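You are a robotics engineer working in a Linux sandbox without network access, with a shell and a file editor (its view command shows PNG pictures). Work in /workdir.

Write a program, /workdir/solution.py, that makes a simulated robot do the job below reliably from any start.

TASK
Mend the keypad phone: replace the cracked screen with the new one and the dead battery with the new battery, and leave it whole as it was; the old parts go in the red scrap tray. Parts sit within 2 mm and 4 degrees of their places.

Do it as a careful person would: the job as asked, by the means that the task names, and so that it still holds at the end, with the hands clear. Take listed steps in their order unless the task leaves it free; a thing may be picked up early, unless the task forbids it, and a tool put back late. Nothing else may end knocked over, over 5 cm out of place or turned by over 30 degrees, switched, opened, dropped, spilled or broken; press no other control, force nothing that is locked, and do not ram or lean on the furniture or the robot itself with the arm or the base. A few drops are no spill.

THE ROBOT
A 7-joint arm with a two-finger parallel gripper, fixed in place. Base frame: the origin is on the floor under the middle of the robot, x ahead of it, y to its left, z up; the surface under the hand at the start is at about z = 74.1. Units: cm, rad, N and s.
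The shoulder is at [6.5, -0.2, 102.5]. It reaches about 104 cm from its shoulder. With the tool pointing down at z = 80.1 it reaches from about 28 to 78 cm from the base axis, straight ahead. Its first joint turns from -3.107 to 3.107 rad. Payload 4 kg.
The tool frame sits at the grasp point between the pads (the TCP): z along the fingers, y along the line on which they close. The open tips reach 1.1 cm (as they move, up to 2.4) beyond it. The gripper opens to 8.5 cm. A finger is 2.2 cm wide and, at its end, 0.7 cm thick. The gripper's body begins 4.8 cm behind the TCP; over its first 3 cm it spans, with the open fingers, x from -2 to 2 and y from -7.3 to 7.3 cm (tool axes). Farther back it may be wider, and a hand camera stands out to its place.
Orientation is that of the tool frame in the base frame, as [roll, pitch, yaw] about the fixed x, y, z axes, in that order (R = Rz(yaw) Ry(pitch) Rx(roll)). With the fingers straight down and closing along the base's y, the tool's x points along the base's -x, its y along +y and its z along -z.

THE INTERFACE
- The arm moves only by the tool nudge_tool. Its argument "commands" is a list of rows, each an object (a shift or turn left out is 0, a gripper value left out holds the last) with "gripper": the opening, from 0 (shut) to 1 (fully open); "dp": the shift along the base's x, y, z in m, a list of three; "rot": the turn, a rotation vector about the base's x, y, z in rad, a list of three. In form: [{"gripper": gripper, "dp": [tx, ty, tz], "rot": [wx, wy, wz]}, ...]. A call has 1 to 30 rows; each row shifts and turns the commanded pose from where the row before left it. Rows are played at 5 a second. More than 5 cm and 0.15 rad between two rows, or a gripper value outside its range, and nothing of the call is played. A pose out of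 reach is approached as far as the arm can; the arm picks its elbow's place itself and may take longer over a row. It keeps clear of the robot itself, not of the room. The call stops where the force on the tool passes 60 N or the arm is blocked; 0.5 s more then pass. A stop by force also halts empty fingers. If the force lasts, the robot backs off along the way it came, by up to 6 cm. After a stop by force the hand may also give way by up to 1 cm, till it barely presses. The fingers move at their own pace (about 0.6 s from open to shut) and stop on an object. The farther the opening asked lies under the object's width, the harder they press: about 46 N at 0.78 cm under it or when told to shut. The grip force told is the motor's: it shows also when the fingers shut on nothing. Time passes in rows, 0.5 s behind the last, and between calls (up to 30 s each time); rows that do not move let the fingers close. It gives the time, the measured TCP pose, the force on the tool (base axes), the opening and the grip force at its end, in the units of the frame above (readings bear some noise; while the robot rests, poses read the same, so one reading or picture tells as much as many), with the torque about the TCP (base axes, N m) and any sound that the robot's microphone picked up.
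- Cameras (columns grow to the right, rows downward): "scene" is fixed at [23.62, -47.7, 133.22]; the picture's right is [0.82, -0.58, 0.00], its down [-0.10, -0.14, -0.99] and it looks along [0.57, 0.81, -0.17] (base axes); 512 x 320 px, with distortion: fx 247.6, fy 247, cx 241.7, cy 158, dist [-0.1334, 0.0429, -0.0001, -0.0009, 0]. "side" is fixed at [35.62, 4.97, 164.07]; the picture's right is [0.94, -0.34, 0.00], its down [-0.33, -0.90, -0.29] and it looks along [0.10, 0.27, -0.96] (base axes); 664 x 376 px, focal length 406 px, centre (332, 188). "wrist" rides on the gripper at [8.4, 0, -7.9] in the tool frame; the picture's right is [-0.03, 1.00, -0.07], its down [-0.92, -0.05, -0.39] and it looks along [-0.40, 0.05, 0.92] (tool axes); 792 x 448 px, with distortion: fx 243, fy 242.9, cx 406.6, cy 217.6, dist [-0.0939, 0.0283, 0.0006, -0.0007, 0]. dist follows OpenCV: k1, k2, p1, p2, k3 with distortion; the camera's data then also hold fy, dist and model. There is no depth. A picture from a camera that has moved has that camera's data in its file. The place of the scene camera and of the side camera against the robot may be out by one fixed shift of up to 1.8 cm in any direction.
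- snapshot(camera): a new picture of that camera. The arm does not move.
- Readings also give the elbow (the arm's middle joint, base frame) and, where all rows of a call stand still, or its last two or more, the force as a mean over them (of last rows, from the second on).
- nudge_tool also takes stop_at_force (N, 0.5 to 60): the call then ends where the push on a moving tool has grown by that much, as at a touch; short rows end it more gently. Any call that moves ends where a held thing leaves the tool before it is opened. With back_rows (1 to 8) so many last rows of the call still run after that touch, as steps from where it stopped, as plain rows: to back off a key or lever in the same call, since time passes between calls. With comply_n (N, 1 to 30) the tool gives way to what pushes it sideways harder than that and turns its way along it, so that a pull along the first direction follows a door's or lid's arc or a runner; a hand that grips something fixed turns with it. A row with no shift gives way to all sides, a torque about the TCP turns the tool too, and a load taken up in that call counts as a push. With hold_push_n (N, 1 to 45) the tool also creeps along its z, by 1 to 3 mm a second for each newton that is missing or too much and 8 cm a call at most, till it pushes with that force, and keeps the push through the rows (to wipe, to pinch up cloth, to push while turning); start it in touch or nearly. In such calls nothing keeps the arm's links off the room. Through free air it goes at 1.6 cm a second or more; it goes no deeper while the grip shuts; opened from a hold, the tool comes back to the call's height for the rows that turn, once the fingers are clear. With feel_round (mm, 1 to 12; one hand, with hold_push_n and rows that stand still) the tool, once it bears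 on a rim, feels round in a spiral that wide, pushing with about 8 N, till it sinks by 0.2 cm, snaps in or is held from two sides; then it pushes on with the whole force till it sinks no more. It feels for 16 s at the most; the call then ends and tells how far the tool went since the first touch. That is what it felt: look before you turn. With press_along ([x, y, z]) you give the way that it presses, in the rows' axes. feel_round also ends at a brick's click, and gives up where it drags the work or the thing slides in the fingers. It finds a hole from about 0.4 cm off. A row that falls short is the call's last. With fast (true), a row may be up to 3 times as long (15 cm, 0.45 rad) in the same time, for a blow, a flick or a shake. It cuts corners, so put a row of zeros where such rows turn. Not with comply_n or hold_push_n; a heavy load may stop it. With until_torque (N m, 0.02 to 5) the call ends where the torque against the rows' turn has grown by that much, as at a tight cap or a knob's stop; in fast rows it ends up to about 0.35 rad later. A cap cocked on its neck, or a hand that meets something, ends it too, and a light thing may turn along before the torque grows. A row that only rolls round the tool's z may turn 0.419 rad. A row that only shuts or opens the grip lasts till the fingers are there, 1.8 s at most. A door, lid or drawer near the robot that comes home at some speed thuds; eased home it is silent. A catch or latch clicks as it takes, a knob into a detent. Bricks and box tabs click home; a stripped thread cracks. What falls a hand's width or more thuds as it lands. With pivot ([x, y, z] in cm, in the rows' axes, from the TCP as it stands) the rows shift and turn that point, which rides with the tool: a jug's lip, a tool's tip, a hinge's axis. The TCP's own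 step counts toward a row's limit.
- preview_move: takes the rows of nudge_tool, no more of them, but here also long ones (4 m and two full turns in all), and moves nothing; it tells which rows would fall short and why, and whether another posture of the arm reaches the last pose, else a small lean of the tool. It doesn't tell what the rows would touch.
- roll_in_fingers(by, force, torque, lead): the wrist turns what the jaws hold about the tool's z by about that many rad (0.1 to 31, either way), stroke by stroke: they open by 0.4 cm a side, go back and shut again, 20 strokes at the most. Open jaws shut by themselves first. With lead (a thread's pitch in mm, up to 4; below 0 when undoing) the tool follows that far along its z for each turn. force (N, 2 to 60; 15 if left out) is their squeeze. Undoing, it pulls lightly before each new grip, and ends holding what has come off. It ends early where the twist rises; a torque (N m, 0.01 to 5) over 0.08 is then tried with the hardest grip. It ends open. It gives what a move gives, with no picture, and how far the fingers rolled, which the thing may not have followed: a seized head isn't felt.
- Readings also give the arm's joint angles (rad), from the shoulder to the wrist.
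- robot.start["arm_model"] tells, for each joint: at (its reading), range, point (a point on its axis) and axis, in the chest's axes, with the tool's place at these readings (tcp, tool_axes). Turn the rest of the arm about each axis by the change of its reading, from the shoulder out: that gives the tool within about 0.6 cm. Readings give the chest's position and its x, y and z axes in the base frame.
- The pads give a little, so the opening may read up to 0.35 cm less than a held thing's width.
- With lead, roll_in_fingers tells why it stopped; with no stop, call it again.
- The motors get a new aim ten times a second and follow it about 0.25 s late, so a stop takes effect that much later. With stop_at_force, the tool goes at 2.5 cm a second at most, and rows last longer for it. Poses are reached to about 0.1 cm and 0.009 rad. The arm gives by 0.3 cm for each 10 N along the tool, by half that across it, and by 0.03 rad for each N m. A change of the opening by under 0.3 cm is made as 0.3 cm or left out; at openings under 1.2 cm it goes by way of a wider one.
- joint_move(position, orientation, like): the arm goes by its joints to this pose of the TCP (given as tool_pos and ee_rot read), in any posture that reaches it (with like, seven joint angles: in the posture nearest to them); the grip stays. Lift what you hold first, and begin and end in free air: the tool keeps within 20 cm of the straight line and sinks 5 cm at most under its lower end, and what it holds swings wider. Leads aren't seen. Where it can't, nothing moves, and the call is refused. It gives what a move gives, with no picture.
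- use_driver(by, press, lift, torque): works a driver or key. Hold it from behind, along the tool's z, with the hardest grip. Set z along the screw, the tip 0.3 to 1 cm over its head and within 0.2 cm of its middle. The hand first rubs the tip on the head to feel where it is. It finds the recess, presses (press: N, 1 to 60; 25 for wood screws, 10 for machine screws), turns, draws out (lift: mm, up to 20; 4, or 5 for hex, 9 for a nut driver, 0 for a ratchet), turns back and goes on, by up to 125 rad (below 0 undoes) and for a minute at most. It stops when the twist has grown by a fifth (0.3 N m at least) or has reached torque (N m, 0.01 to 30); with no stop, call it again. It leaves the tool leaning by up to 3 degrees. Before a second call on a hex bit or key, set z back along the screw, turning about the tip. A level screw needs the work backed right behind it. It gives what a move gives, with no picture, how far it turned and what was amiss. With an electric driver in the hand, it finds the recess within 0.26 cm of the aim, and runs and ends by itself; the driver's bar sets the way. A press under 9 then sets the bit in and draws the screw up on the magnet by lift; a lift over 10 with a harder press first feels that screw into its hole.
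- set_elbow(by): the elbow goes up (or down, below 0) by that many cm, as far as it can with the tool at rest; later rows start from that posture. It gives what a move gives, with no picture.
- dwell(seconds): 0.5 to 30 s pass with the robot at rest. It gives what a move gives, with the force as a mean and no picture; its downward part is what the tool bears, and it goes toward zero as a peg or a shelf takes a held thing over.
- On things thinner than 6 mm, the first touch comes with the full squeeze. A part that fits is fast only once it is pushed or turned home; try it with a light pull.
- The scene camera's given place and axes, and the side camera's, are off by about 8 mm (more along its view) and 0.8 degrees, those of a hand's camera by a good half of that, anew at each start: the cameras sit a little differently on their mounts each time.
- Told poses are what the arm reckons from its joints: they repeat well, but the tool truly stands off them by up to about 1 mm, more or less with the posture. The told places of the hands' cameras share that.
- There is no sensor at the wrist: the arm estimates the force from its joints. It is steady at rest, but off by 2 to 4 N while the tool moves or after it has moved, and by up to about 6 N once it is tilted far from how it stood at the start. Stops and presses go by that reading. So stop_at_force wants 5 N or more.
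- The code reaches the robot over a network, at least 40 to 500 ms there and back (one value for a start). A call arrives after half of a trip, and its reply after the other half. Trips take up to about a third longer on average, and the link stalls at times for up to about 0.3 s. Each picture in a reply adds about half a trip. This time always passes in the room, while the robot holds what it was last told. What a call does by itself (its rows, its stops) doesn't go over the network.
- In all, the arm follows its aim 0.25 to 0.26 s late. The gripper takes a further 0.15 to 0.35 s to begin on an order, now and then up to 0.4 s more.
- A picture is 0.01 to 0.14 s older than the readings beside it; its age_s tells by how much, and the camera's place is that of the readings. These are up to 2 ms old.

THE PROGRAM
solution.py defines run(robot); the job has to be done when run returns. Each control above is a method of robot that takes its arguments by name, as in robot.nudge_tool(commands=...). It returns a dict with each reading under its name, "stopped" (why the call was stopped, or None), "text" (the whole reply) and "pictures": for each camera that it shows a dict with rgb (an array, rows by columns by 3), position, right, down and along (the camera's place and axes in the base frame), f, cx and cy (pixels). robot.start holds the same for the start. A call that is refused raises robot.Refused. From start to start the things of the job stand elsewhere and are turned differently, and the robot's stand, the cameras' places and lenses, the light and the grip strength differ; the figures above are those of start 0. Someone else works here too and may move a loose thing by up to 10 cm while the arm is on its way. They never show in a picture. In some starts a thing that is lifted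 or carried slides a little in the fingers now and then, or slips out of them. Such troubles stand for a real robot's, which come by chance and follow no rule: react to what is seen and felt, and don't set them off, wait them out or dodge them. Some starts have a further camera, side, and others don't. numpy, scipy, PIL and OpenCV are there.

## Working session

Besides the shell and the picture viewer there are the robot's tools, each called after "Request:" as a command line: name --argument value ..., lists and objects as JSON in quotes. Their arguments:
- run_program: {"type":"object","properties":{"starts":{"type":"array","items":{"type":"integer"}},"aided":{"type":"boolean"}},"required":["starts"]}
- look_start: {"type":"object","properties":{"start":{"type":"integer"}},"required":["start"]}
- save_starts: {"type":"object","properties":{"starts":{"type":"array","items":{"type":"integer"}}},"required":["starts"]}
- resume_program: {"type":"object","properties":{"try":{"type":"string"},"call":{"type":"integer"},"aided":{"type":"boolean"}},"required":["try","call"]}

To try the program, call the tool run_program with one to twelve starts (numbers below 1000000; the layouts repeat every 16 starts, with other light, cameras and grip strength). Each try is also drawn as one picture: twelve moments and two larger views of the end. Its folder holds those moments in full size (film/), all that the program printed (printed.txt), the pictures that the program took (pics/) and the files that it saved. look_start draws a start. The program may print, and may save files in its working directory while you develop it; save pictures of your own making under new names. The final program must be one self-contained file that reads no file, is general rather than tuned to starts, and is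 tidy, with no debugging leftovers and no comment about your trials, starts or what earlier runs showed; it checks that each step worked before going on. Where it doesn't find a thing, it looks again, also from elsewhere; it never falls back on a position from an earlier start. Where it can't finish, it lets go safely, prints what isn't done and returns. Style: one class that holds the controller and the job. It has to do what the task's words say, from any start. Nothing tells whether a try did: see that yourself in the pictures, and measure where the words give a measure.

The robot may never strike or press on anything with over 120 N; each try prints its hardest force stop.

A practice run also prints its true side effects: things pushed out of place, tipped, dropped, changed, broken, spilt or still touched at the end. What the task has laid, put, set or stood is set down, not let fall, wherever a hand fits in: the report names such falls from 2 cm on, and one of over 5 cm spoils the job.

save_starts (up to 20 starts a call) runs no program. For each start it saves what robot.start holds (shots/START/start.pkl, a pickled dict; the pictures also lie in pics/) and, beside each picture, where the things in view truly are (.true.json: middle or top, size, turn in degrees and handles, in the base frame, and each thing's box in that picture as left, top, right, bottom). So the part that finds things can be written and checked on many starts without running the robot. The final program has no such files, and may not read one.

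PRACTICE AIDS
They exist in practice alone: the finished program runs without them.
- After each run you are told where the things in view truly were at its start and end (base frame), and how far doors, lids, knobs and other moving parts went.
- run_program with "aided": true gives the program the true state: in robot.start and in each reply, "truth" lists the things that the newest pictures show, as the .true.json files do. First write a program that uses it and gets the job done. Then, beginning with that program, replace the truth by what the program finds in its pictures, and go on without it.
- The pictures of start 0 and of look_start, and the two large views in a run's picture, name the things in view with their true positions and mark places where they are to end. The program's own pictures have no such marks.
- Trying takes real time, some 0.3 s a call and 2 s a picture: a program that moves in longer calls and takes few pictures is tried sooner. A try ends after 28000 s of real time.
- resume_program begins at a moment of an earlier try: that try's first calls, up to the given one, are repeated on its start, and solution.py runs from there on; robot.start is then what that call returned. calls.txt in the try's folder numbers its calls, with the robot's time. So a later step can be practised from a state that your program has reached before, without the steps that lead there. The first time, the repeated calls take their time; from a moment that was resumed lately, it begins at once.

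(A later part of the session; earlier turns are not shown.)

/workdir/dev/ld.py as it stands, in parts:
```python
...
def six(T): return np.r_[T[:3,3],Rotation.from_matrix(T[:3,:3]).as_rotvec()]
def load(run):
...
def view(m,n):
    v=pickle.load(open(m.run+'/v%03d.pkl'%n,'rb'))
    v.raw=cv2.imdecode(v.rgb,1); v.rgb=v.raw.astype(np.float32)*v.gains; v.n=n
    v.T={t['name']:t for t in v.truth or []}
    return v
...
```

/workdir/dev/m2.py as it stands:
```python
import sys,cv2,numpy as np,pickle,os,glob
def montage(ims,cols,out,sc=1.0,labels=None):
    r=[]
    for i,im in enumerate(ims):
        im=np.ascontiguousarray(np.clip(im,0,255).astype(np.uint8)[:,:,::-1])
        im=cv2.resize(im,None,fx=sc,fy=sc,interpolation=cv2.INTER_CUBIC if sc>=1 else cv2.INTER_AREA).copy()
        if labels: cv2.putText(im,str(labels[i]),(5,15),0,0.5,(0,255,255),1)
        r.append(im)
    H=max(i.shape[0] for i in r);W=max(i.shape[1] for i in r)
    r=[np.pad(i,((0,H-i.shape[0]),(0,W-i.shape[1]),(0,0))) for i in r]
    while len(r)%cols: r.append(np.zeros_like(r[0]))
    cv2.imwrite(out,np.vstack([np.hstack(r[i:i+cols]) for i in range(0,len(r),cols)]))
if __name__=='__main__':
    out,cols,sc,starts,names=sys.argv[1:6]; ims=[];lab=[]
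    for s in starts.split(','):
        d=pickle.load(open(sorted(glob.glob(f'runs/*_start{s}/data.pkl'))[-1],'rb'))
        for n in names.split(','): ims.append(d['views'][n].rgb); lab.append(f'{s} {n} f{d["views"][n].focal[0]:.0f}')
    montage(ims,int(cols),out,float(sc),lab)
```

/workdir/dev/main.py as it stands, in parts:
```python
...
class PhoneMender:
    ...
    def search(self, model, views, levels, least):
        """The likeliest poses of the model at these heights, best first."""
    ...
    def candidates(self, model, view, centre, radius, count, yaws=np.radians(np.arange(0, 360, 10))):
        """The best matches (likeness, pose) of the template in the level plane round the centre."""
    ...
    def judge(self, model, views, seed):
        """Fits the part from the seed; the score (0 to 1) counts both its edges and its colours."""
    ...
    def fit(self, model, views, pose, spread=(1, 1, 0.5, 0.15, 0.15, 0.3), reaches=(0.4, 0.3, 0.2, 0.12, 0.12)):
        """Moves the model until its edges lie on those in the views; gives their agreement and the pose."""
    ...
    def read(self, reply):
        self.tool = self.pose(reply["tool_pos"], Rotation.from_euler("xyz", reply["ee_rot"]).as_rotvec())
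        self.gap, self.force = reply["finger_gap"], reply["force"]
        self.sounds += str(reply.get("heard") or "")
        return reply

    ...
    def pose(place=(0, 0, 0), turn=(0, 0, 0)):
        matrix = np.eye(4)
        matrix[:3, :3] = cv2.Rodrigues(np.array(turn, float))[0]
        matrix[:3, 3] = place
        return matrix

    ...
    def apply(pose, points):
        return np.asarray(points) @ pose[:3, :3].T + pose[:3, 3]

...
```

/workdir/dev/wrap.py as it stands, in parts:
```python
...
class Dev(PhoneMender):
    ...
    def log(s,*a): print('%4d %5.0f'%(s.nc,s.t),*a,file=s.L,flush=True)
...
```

Request:
run_program --starts '[51,54,55,58,59,61,62,63,64,65,66,76]' --aided true

```text
start 51: the program ran to its end; ended at 552 s after 540 calls; force stops 0; side effects: none; picture: runs/015_start51/film.png
truly, at the start (base frame, cm): new battery middle [74.6, 19.9, 74.5], turned -57.0 degrees; new screen middle [70.3, 26.6, 73.3], turned -58.0 degrees; keypad middle [50.2, 41.2, 77.9], turned -54.0 degrees; front cover middle [52.2, 42.7, 77.3], turned -54.0 degrees; cracked screen middle [53.9, 44.0, 77.7], turned -54.0 degrees; scrap tray top [27.9, 60.9, 73.5], turned -51.0 degrees; spares rest middle [68.6, 18.9, 73.7], turned -12.0 degrees
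truly, at the end (base frame, cm): new battery middle [51.6, 42.3, 76.9], turned -54.0 degrees; new screen middle [54.0, 44.0, 77.7], turned -54.0 degrees; keypad middle [50.2, 41.3, 77.9], turned -54.0 degrees; front cover middle [52.2, 42.7, 77.3], turned -54.0 degrees; cracked screen middle [26.0, 63.4, 73.7], turned -52.0 degrees; dead battery middle [29.7, 58.5, 73.9], turned -52.0 degrees; scrap tray top [27.9, 60.8, 73.5], turned -51.0 degrees; parts rest middle [51.5, 61.9, 73.7], turned -62.0 degrees; leaflet middle [73.2, 56.8, 86.7], turned -56.0 degrees; red scrap tray middle [27.9, 60.8, 74.4], turned -51.0 degrees; spares rest middle [68.6, 18.9, 73.7], turned -12.0 degrees
The phone is mended and the old parts are in the scrap tray.
cpu 52 picks 9 slid cover [-0.05 -0.73  0.02]|pick failed new battery

start 54: the program ran to its end; ended at 288 s after 226 calls; force stops 0; side effects: none; picture: runs/015_start54/film.png
truly, at the start (base frame, cm): new battery middle [57.6, 13.3, 75.3], turned -86.0 degrees; new screen middle [56.9, 21.3, 76.1], turned -86.0 degrees; keypad middle [45.9, 41.3, 79.7], turned -48.0 degrees; front cover middle [47.9, 43.1, 79.2], turned -48.0 degrees; cracked screen middle [49.5, 44.6, 79.5], turned -48.0 degrees; scrap tray top [32.5, 51.7, 75.3], turned -25.0 degrees
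truly, at the end (base frame, cm): new battery middle [57.6, 13.3, 75.3], turned -86.0 degrees; new screen middle [56.9, 21.3, 76.1], turned -86.0 degrees; main board middle [52.7, 39.0, 75.7], turned -48.0 degrees; keypad middle [52.1, 36.8, 75.9], turned -53.0 degrees; earpiece middle [66.1, 38.4, 75.1], turned 92.0 degrees; microphone middle [49.0, 34.6, 75.9], turned -31.0 degrees; front cover middle [53.0, 31.5, 75.8], turned -59.0 degrees; cracked screen middle [35.1, 50.6, 75.5], turned -25.0 degrees; dead battery middle [47.3, 42.6, 78.7], turned -48.0 degrees; scrap tray top [32.5, 51.7, 75.3], turned -25.0 degrees; spares rest middle [59.2, 18.9, 75.4], turned -34.0 degrees; leaflet middle [71.8, 57.5, 88.0], turned -35.0 degrees; red scrap tray middle [32.5, 51.7, 76.2], turned -25.0 degrees
Stopped: the board is not to be found. Not done: lift the board out, scrap the dead battery, fit the new battery, refit the board, fit the new screen, close the cover.
cpu 48 picks 3 stop@187 in row 4: the held thing left the |carry failed board|miss board|miss board|miss board

start 55: the program ran to its end; ended at 555 s after 497 calls; force stops 0; side effects: none; picture: runs/015_start55/film.png
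truly, at the start (base frame, cm): new battery middle [64.5, 14.7, 73.6], turned -60.0 degrees; new screen middle [60.7, 21.5, 73.4], turned -60.0 degrees; keypad middle [51.5, 39.4, 78.0], turned -48.0 degrees; front cover middle [53.4, 41.2, 77.5], turned -48.0 degrees; cracked screen middle [55.0, 42.7, 77.8], turned -48.0 degrees; scrap tray top [33.5, 60.7, 73.6], turned -47.0 degrees; spares rest middle [57.4, 15.0, 73.7], turned -46.0 degrees
truly, at the end (base frame, cm): new battery middle [52.8, 40.7, 77.0], turned -47.0 degrees; new screen middle [55.1, 42.7, 77.8], turned -48.0 degrees; keypad middle [51.5, 39.4, 78.0], turned -48.0 degrees; front cover middle [53.4, 41.2, 77.5], turned -48.0 degrees; cracked screen middle [35.5, 58.6, 73.8], turned -47.0 degrees; dead battery middle [31.7, 62.8, 74.0], turned -48.0 degrees; scrap tray top [33.5, 60.7, 73.6], turned -47.0 degrees; leaflet middle [68.3, 63.8, 86.0], turned -45.0 degrees; red scrap tray middle [33.5, 60.7, 74.5], turned -47.0 degrees; parts rest middle [44.4, 66.2, 73.7], turned -55.0 degrees; spares rest middle [57.4, 15.0, 73.7], turned -46.0 degrees
The phone is mended and the old parts are in the scrap tray.
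cpu 45 picks 8

start 58: the program ran to its end; ended at 668 s after 509 calls; force stops 0; side effects: none; picture: runs/015_start58/film.png
truly, at the start (base frame, cm): new battery middle [72.8, 9.9, 75.6], turned -71.0 degrees; new screen middle [70.1, 17.5, 74.4], turned -71.0 degrees; keypad middle [64.4, 27.6, 79.1], turned -58.0 degrees; front cover middle [66.8, 29.2, 78.5], turned -58.0 degrees; cracked screen middle [68.9, 30.5, 78.9], turned -58.0 degrees; scrap tray top [51.9, 42.7, 74.5], turned -24.0 degrees
truly, at the end (base frame, cm): 
The phone is mended and the old parts are in the scrap tray.
cpu 44 picks 8 stop@507 in row 4: the held thing left the

start 59: the program ran to its end; ended at 838 s after 562 calls; force stops 0; side effects: none; picture: runs/015_start59/film.png
truly, at the start (base frame, cm): new battery middle [59.7, 48.1, 75.4], turned -55.0 degrees; new screen middle [55.0, 54.4, 75.4], turned -54.0 degrees; keypad middle [38.0, 46.6, 78.9], turned -32.0 degrees; front cover middle [39.4, 48.8, 78.4], turned -32.0 degrees; cracked screen middle [40.6, 50.6, 78.7], turned -32.0 degrees; scrap tray top [19.0, 49.5, 74.5], turned -52.0 degrees; red scrap tray middle [19.0, 49.5, 75.3], turned -52.0 degrees
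truly, at the end (base frame, cm): new battery middle [39.0, 48.2, 77.9], turned -32.0 degrees; new screen middle [40.5, 50.6, 78.7], turned -32.0 degrees; main board middle [39.4, 48.8, 78.5], turned -32.0 degrees; keypad middle [38.0, 46.6, 78.9], turned -33.0 degrees; earpiece middle [42.1, 53.1, 78.7], turned -32.0 degrees; front cover middle [47.8, 30.1, 75.0], turned -34.0 degrees; cracked screen middle [17.1, 51.8, 74.7], turned -52.0 degrees; dead battery middle [20.9, 47.2, 74.9], turned -52.0 degrees; scrap tray top [19.0, 49.5, 74.5], turned -52.0 degrees; spares rest middle [56.1, 51.4, 74.6], turned -69.0 degrees
Stopped: the cover is not to be found. Not done: close the cover.
cpu 100 picks 8 miss new screen|pick failed cover|miss cover|miss cover|miss cover|miss cover|miss cover|miss cover|miss cover

start 61: the program ran to its end; ended at 553 s after 475 calls; force stops 0; side effects: none; picture: runs/015_start61/film.png
truly, at the start (base frame, cm): new battery middle [58.1, 10.4, 74.0], turned -63.0 degrees; new screen middle [54.0, 17.6, 73.3], turned -61.0 degrees; keypad middle [41.4, 39.6, 78.0], turned -51.0 degrees; front cover middle [43.7, 41.4, 77.4], turned -51.0 degrees; cracked screen middle [45.6, 43.0, 77.8], turned -51.0 degrees; scrap tray top [26.9, 54.9, 73.4], turned -23.0 degrees; spares rest middle [53.2, 8.3, 73.5], turned -44.0 degrees
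truly, at the end (base frame, cm): 
Stopped: the board doesn't get to its place. Not done: refit the board, fit the new screen, close the cover.
cpu 37 picks 12 stop@345 in row 3: the held thing left the |pick failed board|pick failed board|pick failed board|pick failed board|pick failed board|pick failed board|pick failed board

start 62: the program ran to its end; ended at 682 s after 558 calls; force stops 0; side effects: none; picture: runs/015_start62/film.png
truly, at the start (base frame, cm): new battery middle [63.6, 23.8, 74.0], turned -5.0 degrees; new screen middle [55.7, 24.6, 74.4], turned -6.0 degrees; keypad middle [39.2, 41.6, 78.4], turned -46.0 degrees; front cover middle [41.1, 43.4, 77.8], turned -46.0 degrees; cracked screen middle [42.6, 44.9, 78.1], turned -46.0 degrees; scrap tray top [20.0, 63.7, 74.0], turned -55.0 degrees; spares rest middle [61.8, 19.3, 74.1], turned -26.0 degrees
truly, at the end (base frame, cm): new battery middle [40.5, 42.9, 77.3], turned -47.0 degrees; new screen middle [42.6, 44.9, 78.1], turned -47.0 degrees; keypad middle [39.2, 41.6, 78.4], turned -47.0 degrees; front cover middle [41.1, 43.4, 77.8], turned -47.0 degrees; cracked screen middle [21.6, 61.4, 74.2], turned -55.0 degrees; dead battery middle [18.4, 66.2, 74.4], turned -55.0 degrees; scrap tray top [20.0, 63.7, 74.0], turned -55.0 degrees; parts rest middle [41.8, 63.0, 74.1], turned -75.0 degrees; leaflet middle [66.8, 56.7, 86.0], turned -52.0 degrees; red scrap tray middle [20.0, 63.7, 74.9], turned -55.0 degrees; spares rest middle [61.8, 19.3, 74.1], turned -26.0 degrees
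The phone is mended and the old parts are in the scrap tray.
cpu 52 picks 9 stop@430 in row 7: the held thing left the |carry failed new screen

start 63: the program ran to its end; ended at 658 s after 615 calls; force stops 0; side effects: none; picture: runs/015_start63/film.png
truly, at the start (base frame, cm): new battery middle [78.0, 15.4, 74.1], turned -26.0 degrees; new screen middle [71.5, 18.5, 73.3], turned -26.0 degrees; keypad middle [50.0, 29.3, 77.9], turned -53.0 degrees; front cover middle [52.2, 31.0, 77.3], turned -53.0 degrees; cracked screen middle [54.0, 32.3, 77.7], turned -53.0 degrees; scrap tray top [38.7, 40.4, 73.4], turned -1.0 degrees
truly, at the end (base frame, cm): 
The phone is mended and the old parts are in the scrap tray.
cpu 47 picks 9 slid cover [-0.05 -0.46  0.05]|pecks cover 8|stop@613 in row 4: the held thing left the

start 64: the program ran to its end; ended at 581 s after 527 calls; force stops 0; side effects: none; picture: runs/015_start64/film.png
truly, at the start (base frame, cm): new battery middle [53.8, 16.5, 75.3], turned -67.0 degrees; new screen middle [50.8, 23.7, 75.0], turned -68.0 degrees; keypad middle [41.6, 35.1, 78.9], turned -44.0 degrees; front cover middle [43.4, 37.0, 78.4], turned -44.0 degrees; cracked screen middle [44.9, 38.6, 78.7], turned -44.0 degrees; scrap tray top [26.5, 48.9, 74.5], turned 3.0 degrees; red scrap tray middle [26.5, 48.9, 75.3], turned 3.0 degrees; parts rest middle [36.6, 59.0, 74.6], turned -40.0 degrees
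truly, at the end (base frame, cm): new battery middle [42.9, 36.5, 77.9], turned -44.0 degrees; new screen middle [45.0, 38.6, 78.7], turned -44.0 degrees; keypad middle [41.6, 35.1, 78.9], turned -44.0 degrees; front cover middle [43.4, 37.0, 78.4], turned -44.0 degrees; cracked screen middle [29.4, 49.1, 74.7], turned 3.0 degrees; dead battery middle [23.8, 48.8, 74.9], turned 1.0 degrees; scrap tray top [26.5, 48.9, 74.5], turned 3.0 degrees; spares rest middle [54.9, 21.1, 74.6], turned -69.0 degrees; leaflet middle [66.0, 50.9, 87.7], turned -49.0 degrees; red scrap tray middle [26.5, 48.9, 75.3], turned 3.0 degrees; parts rest middle [36.6, 59.0, 74.6], turned -40.0 degrees
The phone is mended and the old parts are in the scrap tray.
cpu 52 picks 8 miss new screen|stop@526 in row 1: the held thing left the

start 65: the program ran to its end; ended at 1035 s after 717 calls; force stops 0; side effects: none; picture: runs/015_start65/film.png
truly, at the start (base frame, cm): new battery middle [61.7, 34.1, 75.1], turned -27.0 degrees; new screen middle [55.0, 37.4, 75.0], turned -25.0 degrees; keypad middle [51.6, 47.4, 79.0], turned -49.0 degrees; front cover middle [53.6, 49.2, 78.4], turned -49.0 degrees; cracked screen middle [55.3, 50.6, 78.8], turned -49.0 degrees; scrap tray top [38.7, 58.0, 74.5], turned -78.0 degrees; spares rest middle [59.1, 30.5, 74.7], turned -52.0 degrees
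truly, at the end (base frame, cm): new battery middle [53.1, 48.7, 77.9], turned -49.0 degrees; new screen middle [55.3, 50.7, 78.8], turned -49.0 degrees; keypad middle [51.6, 47.4, 79.0], turned -49.0 degrees; front cover middle [53.6, 49.2, 78.4], turned -49.0 degrees; cracked screen middle [39.4, 55.2, 74.8], turned 11.0 degrees; dead battery middle [38.2, 60.9, 74.9], turned 12.0 degrees; scrap tray top [38.8, 58.0, 74.5], turned -78.0 degrees; red scrap tray middle [38.8, 58.0, 75.4], turned -78.0 degrees; spares rest middle [59.3, 30.3, 74.7], turned -52.0 degrees; parts rest middle [51.7, 71.3, 74.6], turned -24.0 degrees; leaflet middle [76.1, 70.5, 86.7], turned -55.0 degrees
The phone is mended and the old parts are in the scrap tray.
cpu 51 picks 12 miss new screen|pick failed new screen|pick failed new screen|pick failed new screen|pick failed new screen|pecks new screen 9|pecks cover 9

start 66: the program ran to its end; ended at 615 s after 515 calls; force stops 0; side effects: none; picture: runs/015_start66/film.png
truly, at the start (base frame, cm): new battery middle [65.1, 41.0, 74.1], turned -55.0 degrees; new screen middle [61.0, 47.1, 74.8], turned -56.0 degrees; keypad middle [42.3, 51.3, 78.7], turned -44.0 degrees; front cover middle [44.3, 53.4, 78.1], turned -44.0 degrees; cracked screen middle [46.0, 55.1, 78.4], turned -44.0 degrees; scrap tray top [16.1, 66.2, 74.1], turned -34.0 degrees
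truly, at the end (base frame, cm): new battery middle [43.8, 52.8, 77.5], turned -44.0 degrees; new screen middle [46.0, 55.1, 78.4], turned -44.0 degrees; keypad middle [42.3, 51.3, 78.7], turned -43.0 degrees; front cover middle [44.3, 53.4, 78.1], turned -44.0 degrees; cracked screen middle [18.7, 64.5, 74.4], turned -35.0 degrees; dead battery middle [13.4, 68.2, 74.5], turned -34.0 degrees; scrap tray top [16.1, 66.3, 74.1], turned -34.0 degrees; spares rest middle [58.8, 46.9, 74.2], turned -101.0 degrees; parts rest middle [33.6, 73.1, 74.2], turned -26.0 degrees; leaflet middle [58.8, 79.1, 86.4], turned -50.0 degrees; red scrap tray middle [16.1, 66.3, 75.0], turned -34.0 degrees
The phone is mended and the old parts are in the scrap tray.
cpu 44 picks 8 pecks board 2

start 76: the program ran to its end; ended at 591 s after 517 calls; force stops 0; side effects: none; picture: runs/015_start76/film.png
truly, at the start (base frame, cm): new battery middle [63.9, 46.6, 74.7], turned -52.0 degrees; new screen middle [59.0, 52.9, 74.5], turned -52.0 degrees; keypad middle [41.9, 49.5, 78.1], turned -31.0 degrees; front cover middle [43.3, 51.9, 77.5], turned -31.0 degrees; cracked screen middle [44.5, 53.9, 77.9], turned -31.0 degrees; scrap tray top [17.6, 59.6, 73.6], turned -31.0 degrees; red scrap tray middle [17.6, 59.6, 74.5], turned -31.0 degrees
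truly, at the end (base frame, cm): new battery middle [42.9, 51.2, 77.0], turned -31.0 degrees; new screen middle [44.5, 53.9, 77.9], turned -31.0 degrees; keypad middle [41.9, 49.5, 78.1], turned -31.0 degrees; front cover middle [43.3, 51.9, 77.5], turned -31.0 degrees; cracked screen middle [19.9, 58.2, 73.9], turned -31.0 degrees; dead battery middle [15.2, 61.1, 74.1], turned -31.0 degrees; scrap tray top [17.6, 59.6, 73.6], turned -31.0 degrees; spares rest middle [61.5, 49.8, 73.8], turned -52.0 degrees; leaflet middle [62.6, 70.9, 86.8], turned -37.0 degrees; parts rest middle [29.5, 67.9, 73.8], turned -30.0 degrees; red scrap tray middle [17.6, 59.6, 74.5], turned -31.0 degrees
The phone is mended and the old parts are in the scrap tray.
cpu 44 picks 8
```

```bash
cd /workdir; rm -rf runs/015*/pics; c() { cut -c1-190; echo; }; grep -B3 -A5 "stop@187" runs/015_start54/log.txt | c; grep -B3 -A12 "stop@345" runs/015_start61/log.txt | c; grep -B3 -A3 "pick failed cover" runs/015_start59/log.txt | c; grep -B2 -A3 "slid cover" runs/015_start51/log.txt | c; grep -B2 -A4 "slid cover" runs/015_start63/log.txt | c
```

```text
 172   190 inspect board True views [35, 36, 37] first 0.83 best 0.83 seat [-0.011 -0.03  -0.056  0.     0.     0.002] h 4.19 moved [-0.011 -0.03  -0.056] true [-0.1   -0.031 -0.247]
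 172   190 grasp board [ 2.069  0.     1.827  0.    -0.     0.   ] goal [  1.573 -13.174  -1.723   0.      0.     -0.197]
 185   203 pick board True view 38 gap-w -0.03 ff 60.0 lag -0.01 [-1.5, -0.3, 2.8] [0.853, 0.956, 0.124, 1.114, -0.117, 1.077, 0.016]
 187   206 EVENT stop@187 in row 4: the held thing left the 
 187   206 [-1.1, 3.0, -0.3] [54.63, 38.56, 81.76] [0.717, 0.944, 0.113, 1.107, -0.108, 1.096, 0.14] 3.72
 187   206 EVENT carry failed board
 201   220 inspect board False views [39, 40, 41] first 0.11 best 0.52
 201   220 EVENT miss board
 213   238 inspect board False views [39, 40, 41] first 0.43 best 0.52

 323   386 inspect new battery True views [62, 63, 64] first 0.91 best 0.91 seat [ 0.011 -0.007 -0.007  0.     0.     0.001] h 3.43 moved [ 0.024  0.04  -0.011] true [-15.031  30.449   2.839
 332   394 inspect board True views [65, 66, 67] first 0.84 best 0.84 out [  6.174 -13.467  -2.472   0.      0.      0.005] h 1.88 moved [-0.003  0.014  0.004] true [ 0.001 -0.072 -0.161]
 332   394 grasp board [ 1.786 -0.     1.735  0.     0.    -0.   ] goal [ 0.    -0.     0.915  0.     0.    -0.   ]
 345   410 EVENT stop@345 in row 3: the held thing left the 
 345   410 [0.6, 0.2, 1.7] [58.57, 36.14, 77.18] [0.812, 1.079, 0.515, 1.054, -0.515, 1.124, 0.38] 4.44
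 345   410 pick board False view 68 gap-w -0.76 ff 0.2 lag 0.59 [0.6, 0.2, 1.7] [0.812, 1.079, 0.515, 1.054, -0.515, 1.124, 0.38]
 345   410 EVENT pick failed board
 360   425 inspect board True views [69, 70, 71] first 0.38 best 0.84 out [  6.271 -12.477  -2.465   0.      0.      0.043] h 1.89 moved [ 0.105  0.954 -0.004] true [-0.548  0.758 -0.154]
 360   425 grasp board [ 1.786  0.     1.735  0.    -0.    -0.   ] goal [ 0.    -0.     0.915  0.     0.    -0.   ]
 367   440 pick board False view 72 gap-w 0.84 ff 0.1 lag 0.53 [0.1, -1.7, -0.6] [0.826, 1.08, 0.504, 1.051, -0.503, 1.122, 0.391]
 367   440 EVENT pick failed board
 379   451 inspect board True views [73, 74, 75] first 0.84 best 0.84 out [  6.266 -12.467  -2.467   0.      0.      0.044] h 1.89 moved [-0.005  0.01  -0.002] true [-0.559  0.763 -0.156]
 379   451 grasp board [ 1.786  0.     1.735  0.    -0.     0.   ] goal [ 0.    -0.     0.915  0.     0.    -0.   ]
 386   460 pick board False view 76 gap-w 0.84 ff 0.0 lag 0.50 [0.9, 0.7, -0.7] [0.815, 1.075, 0.478, 1.052, -0.478, 1.114, 0.38]
 386   460 EVENT pick failed board
 398   471 inspect board True views [77, 78, 79] first 0.84 best 0.84 out [  6.256 -12.477  -2.463   0.      0.      0.044] h 1.89 moved [-0.011 -0.01   0.004] true [-0.56   0.748 -0.152]

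 466   661 inspect cover True views [94, 95, 96] first 0.81 best 0.81 out [ -8.059 -13.119  -3.412   0.      0.     -0.019] h 0.00 moved [-0.033 -0.136 -0.024] true [-0.007 -0.032 -0.156]
 466   661 grasp cover [0.    0.    2.497 0.    0.    0.   ] goal [0. 0. 0. 0. 0. 0.]
 471   668 pick cover False view 97 gap-w 0.84 ff 0.2 lag 0.02 [-0.3, 0.2, 1.1] [0.714, 0.815, -0.002, 1.527, 0.003, 0.799, 0.269]
 471   668 EVENT pick failed cover
 483   681 inspect cover False views [98, 99, 100] first 0.17 best 0.34
 483   681 EVENT miss cover
 504   725 inspect cover False views [105, 106, 107] first 0.31 best 0.33

  66    78 heard pop [0.9, -1.3, -1.1]
  70    82 held cover view 14 first 0.28 [ 0.071 -0.013  0.    -0.    -0.03  -0.   ] best 0.94 [-0.049  0.011 -0.73   0.     0.02  -0.   ] gap-w -0.05
  70    82 EVENT slid cover [-0.05 -0.73  0.02]
  76    88 set_down cover [ 0.013  0.034 -0.057 -0.004  0.001 -0.001] [0.3, -0.7, 3.0]
  90    99 inspect cover True views [15, 16, 17] first 0.85 best 0.85 out [ -2.98  -12.981  -3.398   0.      0.     -0.004] h 0.01 moved [ 0.007 -0.014  0.068] true [ 0.06   0.061 -0.033]
  99   106 inspect cracked screen True views [18, 19, 20] first 0.96 best 0.96 seat [-0.006 -0.015 -0.01   0.     0.     0.   ] h 4.35 moved [-0.006 -0.015 -0.01 ] true [ 0.089  0.036 -0.103

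 523   561 pick cover True view 103 gap-w -0.02 ff 27.8 lag -0.02 [0.0, 0.7, 1.0] [0.799, 1.044, 0.86, 1.496, -0.887, 1.019, 0.941]
 528   568 held cover view 104 first 0.46 [ 0.103  0.069  0.     0.    -0.02   0.   ] best 0.83 [-0.049 -0.015 -0.458 -0.     0.046  0.   ] gap-w -0.02
 528   568 EVENT slid cover [-0.05 -0.46  0.05]
 535   576   peck [-0.017 -0.001  0.181  0.004 -0.001 -0.001] [-1.2, -0.6, 6.4]
 538   580   peck [-0.016 -0.043  0.29   0.004  0.018 -0.003] [-4.1, -1.4, 10.0]
 543   586   peck [-0.079 -0.023  0.171  0.002 -0.001 -0.001] [2.5, 0.9, 5.9]
 550   593   peck [ 0.014  0.007  0.151 -0.001  0.002 -0.002] [0.4, -1.7, 6.1]
```

```bash
cd /workdir; grep -A60 "miss new screen" runs/015_start65/log.txt | grep -v EVENT | cut -c1-175 | head -44; grep -h -B1 "miss new screen" runs/015_start*/log.txt | cut -c1-150
```

```text
 416   616 inspect new screen True views [86, 87, 88] first 0.91 best 0.91 out [-8.965 -9.78  -3.761 -0.283 -0.068  0.405] h 0.66 moved [ 0.054 -0.097  0.262] true [-0.026  0.
 416   616 grasp new screen [ 0.001 -0.039  2.499  0.    -0.     0.   ] goal [2.263 0.002 1.002 0.    0.    0.002]
 428   634 pick new screen False view 89 gap-w -0.75 ff 0.6 lag 0.32 [-0.5, 1.4, 5.5] [1.072, 0.979, 0.541, 1.36, -0.257, 0.771, 0.534]
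 443   652 inspect new screen True views [90, 91, 92] first 0.92 best 0.92 out [-8.941 -9.485 -3.762 -0.264 -0.05   0.396] h 0.66 moved [0.14  0.392 0.071] true [ 0.002 -0.055
 443   652 grasp new screen [-0.    -0.017  2.432 -0.    -0.     0.   ] goal [2.263 0.002 1.002 0.    0.    0.002]
 456   671 pick new screen False view 93 gap-w -0.75 ff 0.3 lag 0.32 [-1.1, 0.7, 4.3] [1.059, 0.99, 0.529, 1.326, -0.253, 0.813, 0.522]
 471   690 inspect new screen True views [94, 95, 96] first 0.92 best 0.92 out [-9.021 -9.531 -3.779 -0.261 -0.06   0.389] h 0.64 moved [-0.092  0.099 -0.019] true [-0.028 -0.
 471   690 grasp new screen [ 0.001 -0.022  2.45  -0.     0.    -0.   ] goal [2.263 0.002 1.002 0.    0.    0.002]
 484   709 pick new screen False view 97 gap-w -0.75 ff 0.0 lag 0.32 [-0.1, 1.3, 4.4] [1.059, 0.984, 0.531, 1.339, -0.262, 0.801, 0.525]
 499   727 inspect new screen True views [98, 99, 100] first 0.95 best 0.95 out [-9.012 -9.237 -4.195  0.     0.     0.376] h 0.23 moved [ 0.119  0.499 -0.332] true [ 0.037 -0
 499   727 grasp new screen [ 0.472  0.     2.467 -0.    -0.1   -0.   ] goal [2.263 0.002 1.002 0.    0.    0.002]
 508   740 pick new screen False view 101 gap-w 0.85 ff 1.3 lag 0.45 [0.2, 2.0, 6.8] [0.815, 0.969, 0.349, 1.271, -0.431, 0.88, 0.744]
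 520   754 inspect new screen True views [102, 103, 104] first 0.93 best 0.93 out [-8.992 -9.137 -4.204  0.     0.     0.382] h 0.22 moved [ 0.055  0.085 -0.009] true [-0.014 
 520   754 grasp new screen [ 0.472  0.     2.467  0.    -0.1    0.   ] goal [2.263 0.002 1.002 0.    0.    0.002]
 533   774 pick new screen True view 105 gap-w -0.03 ff 51.8 lag -0.01 [-0.1, 0.3, 2.7] [0.798, 0.969, 0.316, 1.279, -0.41, 0.867, 0.738]
 538   782 held new screen view 106 first 0.87 [ 0.023 -0.026  0.    -0.     0.026 -0.   ] best 0.87 [ 0.023 -0.026  0.    -0.     0.026 -0.   ] gap-w -0.03
 542   789   peck [ 0.061  0.004  0.164  0.004 -0.005 -0.   ] [-0.9, -1.9, 4.6]
 550   800   peck [ 0.226 -0.001  0.381  0.002 -0.012  0.004] [-1.6, -1.6, 5.9]
 558   811   peck [-0.097 -0.013  0.176  0.004 -0.001  0.002] [0.4, -0.5, 4.5]
 566   822   peck [ 0.111  0.108  0.254  0.005 -0.005  0.002] [-0.6, -2.2, 5.7]
 569   826   peck [ 0.052 -0.132  0.156  0.004 -0.001  0.002] [-1.3, -1.9, 5.5]
 573   833   peck [ 0.333 -0.004  0.364  0.006 -0.006  0.002] [-1.6, -1.8, 8.6]
 577   839   peck [-0.26   0.013  0.268  0.004  0.004  0.002] [-0.9, -1.3, 5.5]
 580   844   peck [ 0.063 -0.004  0.155  0.004 -0.003  0.002] [-1.5, -2.2, 5.1]
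 582   848   peck [0.045 0.012 0.167 0.002 0.001 0.002] [-0.6, -0.2, 2.7]
 582   848 insert new screen [0.941, 1.141, 0.468, 0.742, -0.45, 1.229, 0.108]
 595   863 inspect new screen True views [107, 108, 109] first 0.95 best 0.95 seat [-0.024  0.05   0.046  0.     0.    -0.007] h 4.47 moved [-0.069  0.037 -0.121] true [ 0.015
 604   875 inspect cover True views [110, 111, 112] first 0.87 best 0.87 out [  2.055 -25.059  -3.369   0.      0.      0.   ] h 0.05 moved [ 0.016 -0.003  0.035] true [-0.013
 604   875 grasp cover [-0.     0.     2.556 -0.    -0.1   -0.   ] goal [ 0. -0.  0.  0.  0. -0.]
 616   893 pick cover True view 113 gap-w -0.02 ff 68.3 lag 0.02 [-0.3, -0.7, 1.5] [0.546, 1.246, 0.421, 0.628, -0.452, 1.223, 0.442]
 621   903 held cover view 114 first 0.88 [-0.046 -0.056  0.    -0.     0.017  0.   ] best 0.88 [-0.046 -0.056  0.    -0.     0.017  0.   ] gap-w -0.02
 628   914   peck [ 0.021  0.025  0.151  0.002 -0.005  0.003] [-0.4, -0.9, 5.9]
 636   924   peck [ 0.03   0.028  0.151 -0.004  0.002  0.003] [-2.6, -3.2, 6.1]
 640   930   peck [-0.06   0.008  0.151 -0.004 -0.001  0.003] [0.6, 0.7, 5.4]
 648   942   peck [ 0.029  0.037  0.161  0.    -0.003  0.001] [-0.2, -2.8, 6.4]
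 656   953   peck [ 0.092 -0.05   0.391  0.004 -0.003  0.002] [0.4, -1.7, 8.2]
 664   964   peck [ 0.219  0.01   0.351 -0.002  0.009  0.001] [-6.1, -4.8, 7.3]
 672   975   peck [-0.2    0.045  0.401 -0.002 -0.008  0.   ] [1.1, 0.0, 5.8]
 680   986   peck [ 0.033 -0.003  0.161 -0.002 -0.001  0.   ] [-0.8, -2.3, 5.4]
 682   990   peck [ 0.016  0.01   0.171 -0.002 -0.     0.   ] [0.6, -0.8, 2.3]
 682   990 insert cover [0.984, 1.073, 0.475, 0.939, -0.459, 1.115, 0.148]
 696  1006 inspect cover True views [115, 116, 117] first 0.90 best 0.90 seat [-0.006 -0.001  0.138  0.     0.    -0.002] h 3.56 moved [-0.022 -0.011 -0.033] true [ 0.065 -0.0
 705  1019 touch_cover dz 0.080 [-0.1, -0.7, 5.6]
 714  1029 heard snap [-6.9, -7.2, 26.0]
 410   584 inspect new screen False views [83, 84, 85] first 0.00 best 0.00
 410   584 EVENT miss new screen
--
 409   455 inspect new screen False views [83, 84, 85] first 0.00 best 0.00
 409   455 EVENT miss new screen
--
 407   603 inspect new screen False views [83, 84, 85] first 0.00 best 0.00
 407   603 EVENT miss new screen
```

```bash
cd /workdir/dev; cat > sv.py <<'EOF'
from ld import *
ims=[];lab=[]
for a in sys.argv[3:]:
    run,ns=a.split(':'); r,s=run.split('_'); m=SimpleNamespace(run=glob.glob('/workdir/runs/%03d_start%s'%(int(r),s))[0])
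    for n in ns.split(','): v=view(m,int(n)); ims.append(v.raw); lab.append(s+' '+n)
montage(ims,int(sys.argv[1]),'/workdir/tmp/a.png',float(sys.argv[2]),lab)
EOF
python sv.py 3 0.68 15_54:39,41 15_61:68,72 15_59:97,98,100 15_65:88,89
```

```text
(no output)
```

View /workdir/tmp/a.png

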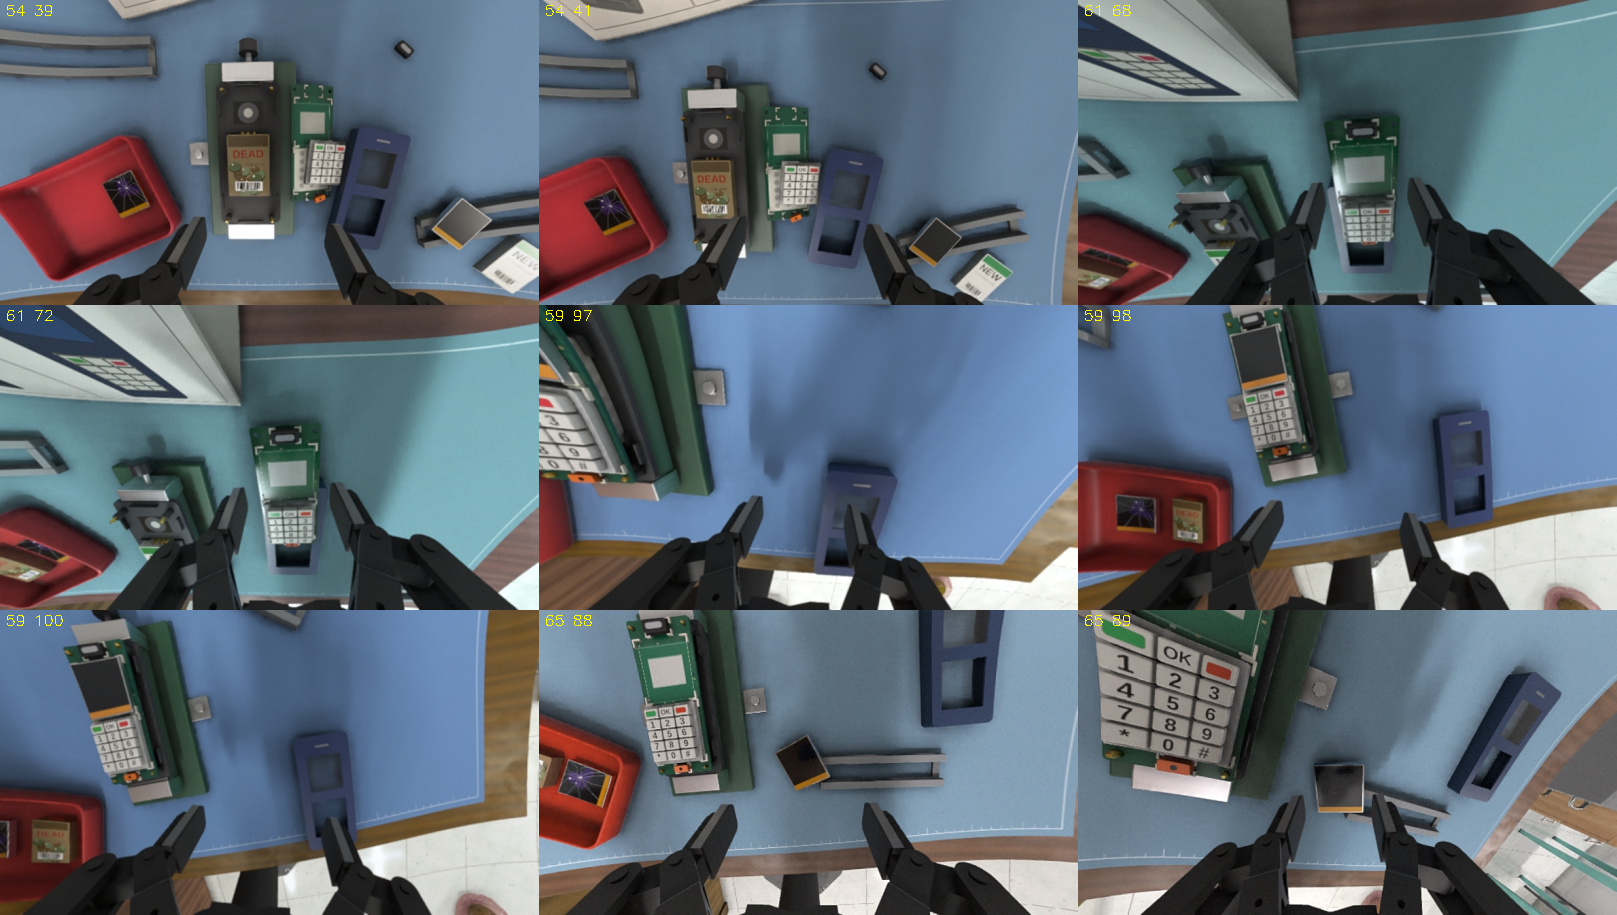

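```bash
cd /workdir; ls runs/015_start61/film; grep "board" runs/015_start61/log.txt | head -8 | cut -c1-200; cd dev; python sv.py 2 1.0 15_61:67,71,68,72
```

```text
00_0s.png
01_28s.png
02_57s.png
03_89s.png
04_112s.png
05_144s.png
06_181s.png
07_226s.png
08_281s.png
09_373s.png
10_461s.png
11_553s.png
 171   206 inspect board True views [35, 36, 37] first 0.81 best 0.81 seat [-0.001 -0.073  0.018  0.     0.     0.012] h 4.37 moved [-0.001 -0.073  0.018] true [ 0.061 -0.075 -0.17 ]
 171   206 grasp board [ 2.286  0.     1.735  0.    -0.     0.   ] goal [  6.268 -13.019  -1.545   0.      0.     -0.001]
 184   221 pick board True view 38 gap-w -0.00 ff 37.9 lag 0.09 [-0.9, -0.4, 2.2] [1.091, 0.941, 0.529, 1.321, -0.504, 1.012, 0.216]
 189   227 held board view 39 first 0.80 [-0.069 -0.012  0.    -0.     0.005 -0.   ] best 0.80 [-0.069 -0.012  0.    -0.     0.005 -0.   ] gap-w -0.00
 197   236 set_down board [ 0.062 -0.006  0.009 -0.002  0.005  0.005] [1.1, 1.0, -0.7]
 211   249 inspect board True views [40, 41, 42] first 0.84 best 0.84 out [  6.177 -13.481  -2.476   0.      0.      0.005] h 1.88 moved [-0.155 -0.456 -0.027] true [13.312 -6.58  -2.665]
 332   394 inspect board True views [65, 66, 67] first 0.84 best 0.84 out [  6.174 -13.467  -2.472   0.      0.      0.005] h 1.88 moved [-0.003  0.014  0.004] true [ 0.001 -0.072 -0.161]
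 332   394 grasp board [ 1.786 -0.     1.735  0.     0.    -0.   ] goal [ 0.    -0.     0.915  0.     0.    -0.   ]
```

View /workdir/runs/015_start61/film.png

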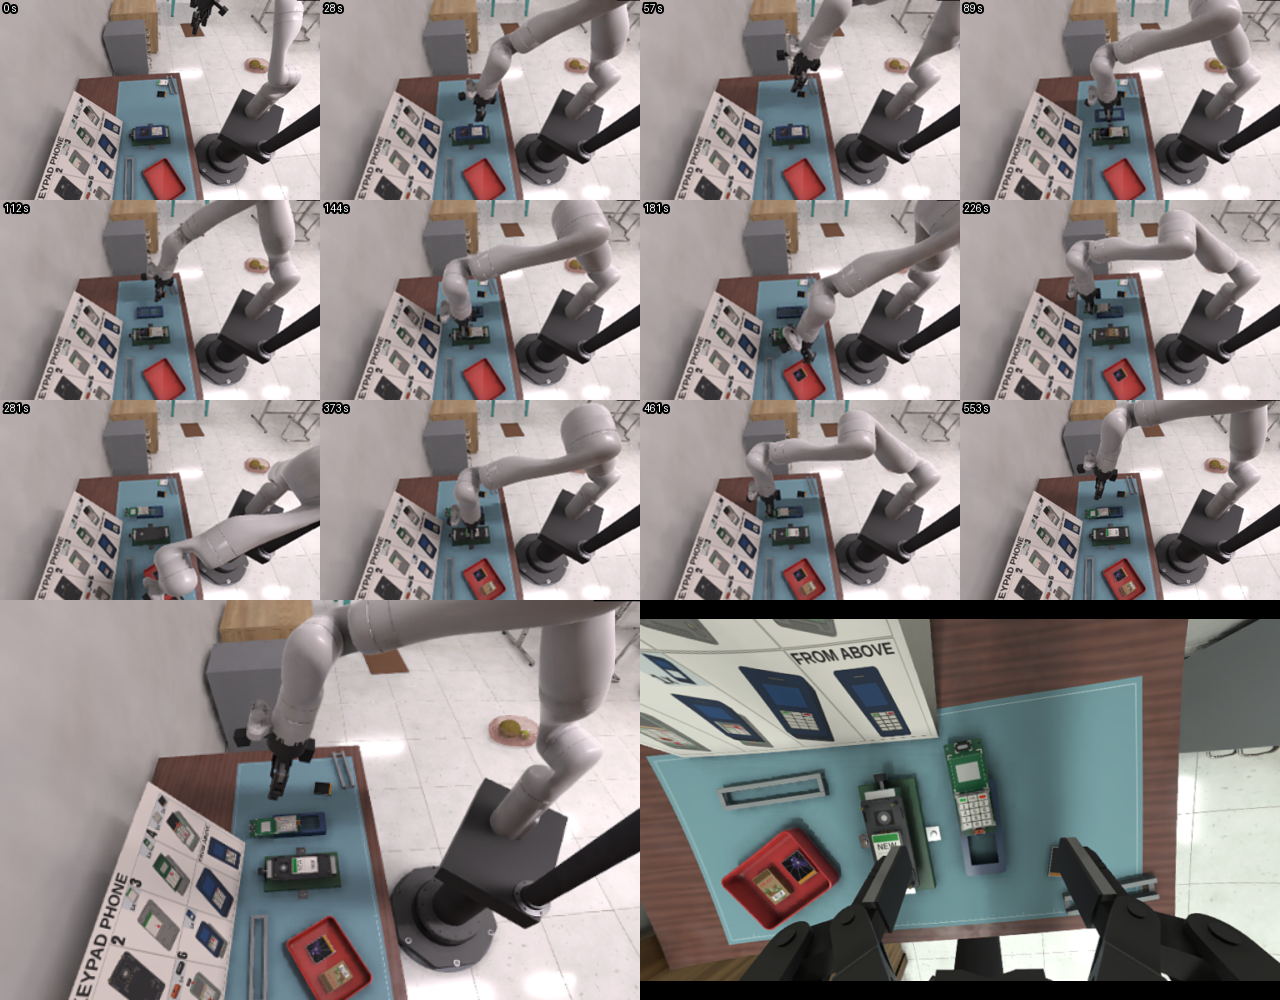

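```bash
cd /workdir/dev; cat > a.py <<'EOF'
from ld import *
import re
np.set_printoptions(precision=2,sign=' ',floatmode='fixed')
for r in sorted(glob.glob('/workdir/runs/01[35]*')):
    m=load(r.split('/')[-1]); o=[]
    if m.phone is None: continue
    for l in open(r+'/log.txt'):
        g=re.search(r'inspect (new.*|cover) True views \[(.*?)\].*?(out) \[(.*?)\] h (\S+)',l)
        if not g: continue
        part=m.parts[g[1]]; x=np.array(g[4].split(),float); p=part.seat@m.pose(x[:3],x[3:])
        c=m.apply(p,np.array([(a,b,0) for a in(-.5,.5) for b in (-.5,.5)])*part.size)[:,2]-m.mat_z
        o.append('%s %.2f(t%.2f)'%(g[1][-3:],c.min(),np.arccos(min(1,p[2,2]))))
    pk=re.findall(r'peck \[(.*?)\].*\n.*insert (\w+ ?\w*)',open(r+'/log.txt').read())
    print(r[-11:],'f%d'%view(m,0).focal[0],*o[:7],'| pecks',*['%.2f'%float(a.split()[2]) for a,b in pk])
m=load('015_start59'); vs=[view(m,n) for n in (98,99,100)]; part=m.parts['cover']
t=[v.T['front cover'] for v in vs if 'front cover' in v.T][0]; P=m.pose(np.add(t['centre'],(0,0,-0.87)),(0,0,np.radians(t['yaw']+90)))
print('judge at truth',m.judge(part.model,vs,P)[0],m.fit(part.model,vs,P)[0],'dist',norm(P[:2,3]-m.poses['cover'][:2,3]))
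for v in vs: print([(round(float(l),2),six(inv(P)@p)[[0,1,5]]) for l,p in m.candidates(part.model,v,np.append(m.poses['cover'][:2,3],m.mat_z+1.73),12,4)])
EOF
python a.py
```

```text
013_start49 f222 ver -0.02(t0.00) ver -0.03(t0.00) ery -0.04(t0.19) een 0.08(t0.30) een 0.05(t0.29) ver -0.01(t0.00) | pecks 0.08 -0.09 0.06
013_start50 f230 ver -0.07(t0.00) ver -0.03(t0.00) ery -0.08(t0.00) ery -0.05(t0.00) een -0.01(t0.26) ver -0.03(t0.00) | pecks 0.07 -0.03 0.15
013_start51 f222 ver 0.01(t0.00) ver 0.03(t0.00) | pecks
013_start52 f260 ver -0.01(t0.00) ver -0.02(t0.00) ery -0.01(t0.00) een -0.02(t0.33) ver 0.00(t0.00) | pecks 0.05 -0.01 0.08
013_start53 f232 ver -0.05(t0.00) ver -0.04(t0.00) ery -0.08(t0.25) een 0.02(t0.00) ver 0.01(t0.00) | pecks -0.00 -0.03 0.00 -0.01
013_start54 f252 ver -0.01(t0.00) ver 0.01(t0.00) ery -0.03(t0.00) | pecks 0.01 -0.08
013_start56 f257 ver -0.03(t0.00) ver 0.00(t0.00) ery -0.03(t0.00) een 1.02(t0.00) ver 0.01(t0.00) | pecks -0.02 0.10 0.05 -0.05 0.14
013_start57 f184 ver -0.01(t0.00) ver 0.00(t0.00) ery -0.07(t0.22) een 0.97(t0.00) ver 0.01(t0.00) | pecks 0.01 -0.09 0.02
013_start58 f222 | pecks
013_start60 f231 ver 0.01(t0.00) ver -0.01(t0.00) ery 1.06(t0.00) een 1.11(t0.00) ver 0.02(t0.00) | pecks -0.00 0.03 0.02 0.11 0.10 0.07 0.09 0.09
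015_start51 f222 ver 0.01(t0.00) ver -0.01(t0.00) ery -0.04(t0.36) ery -0.04(t0.00) een 0.03(t0.00) ver -0.02(t0.00) | pecks 0.13 -0.04 0.09 0.04
015_start54 f252 ver -0.00(t0.00) ver -0.01(t0.00) | pecks
015_start55 f216 ver 0.05(t0.00) ver 0.03(t0.00) ery -0.02(t0.00) een 0.05(t0.00) ver 0.01(t0.00) | pecks -0.04 0.03 -0.00 -0.02
015_start58 f222 ver -0.03(t0.00) ver -0.02(t0.00) ery 0.95(t0.00) een -0.01(t0.00) ver -0.01(t0.00) | pecks -0.05 -0.00 -0.00 0.06
015_start59 f258 ver 0.01(t0.00) ver 0.03(t0.00) ery -0.11(t0.34) een 1.02(t0.00) ver 0.00(t0.00) | pecks 0.10 -0.03 -0.04
015_start61 f247 ver 0.00(t0.00) ver 0.01(t0.00) ery -0.03(t0.17) | pecks 0.00
015_start62 f240 ver -0.01(t0.00) ver -0.00(t0.00) ery -0.00(t0.00) een 0.06(t0.26) een 0.04(t0.00) ver -0.01(t0.00) | pecks 0.07 -0.01 -0.02 0.06
015_start63 f250 ver -0.00(t0.00) ver 0.01(t0.00) ery -0.07(t0.26) ery -0.07(t0.26) ery -0.04(t0.00) een 0.02(t0.00) ver -0.01(t0.00) | pecks -0.06 -0.05 0.04 0.14
015_start64 f228 ver 0.01(t0.00) ver 0.00(t0.00) ery -0.06(t0.30) een 0.02(t0.31) ver 0.02(t0.00) | pecks 0.07 -0.03 0.04 0.12
015_start65 f263 ver 0.03(t0.00) ver 0.02(t0.00) ery 0.02(t0.18) een 0.07(t0.29) een 0.13(t0.27) een 0.10(t0.27) een 0.23(t0.00) | pecks 0.06 0.02 0.17 0.17
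015_start66 f250 ver -0.02(t0.00) ver -0.02(t0.00) ery -0.03(t0.00) een 0.01(t0.26) ver 0.00(t0.00) | pecks -0.05 0.15 0.00 0.09
015_start76 f248 ver -0.00(t0.00) ver 0.02(t0.00) ery 1.05(t0.00) een 1.11(t0.00) ver 0.00(t0.00) | pecks -0.03 -0.04 0.09 0.10
judge at truth 0.8239928925892864 0.8248823356821545 dist 5.126002458957547
[(0.39, array([ 1.69, -5.26, -3.07])), (0.39, array([ 1.69, -5.26,  0.07])), (0.35, array([10.37, -5.40,  2.69])), (0.34, array([-0.69, 14.78, -1.50]))]
[(0.43, array([13.48,  5.24, -1.68])), (0.41, array([ 13.48,   5.24,   1.47])), (0.4, array([11.21,  6.94, -2.72])), (0.39, array([-0.62,  9.29, -1.50]))]
[(0.45, array([-2.25,  9.34, -1.50])), (0.44, array([-2.25,  9.34,  1.64])), (0.4, array([ 1.56,  7.59, -2.72])), (0.38, array([ 1.36,  8.62,  0.07]))]
```

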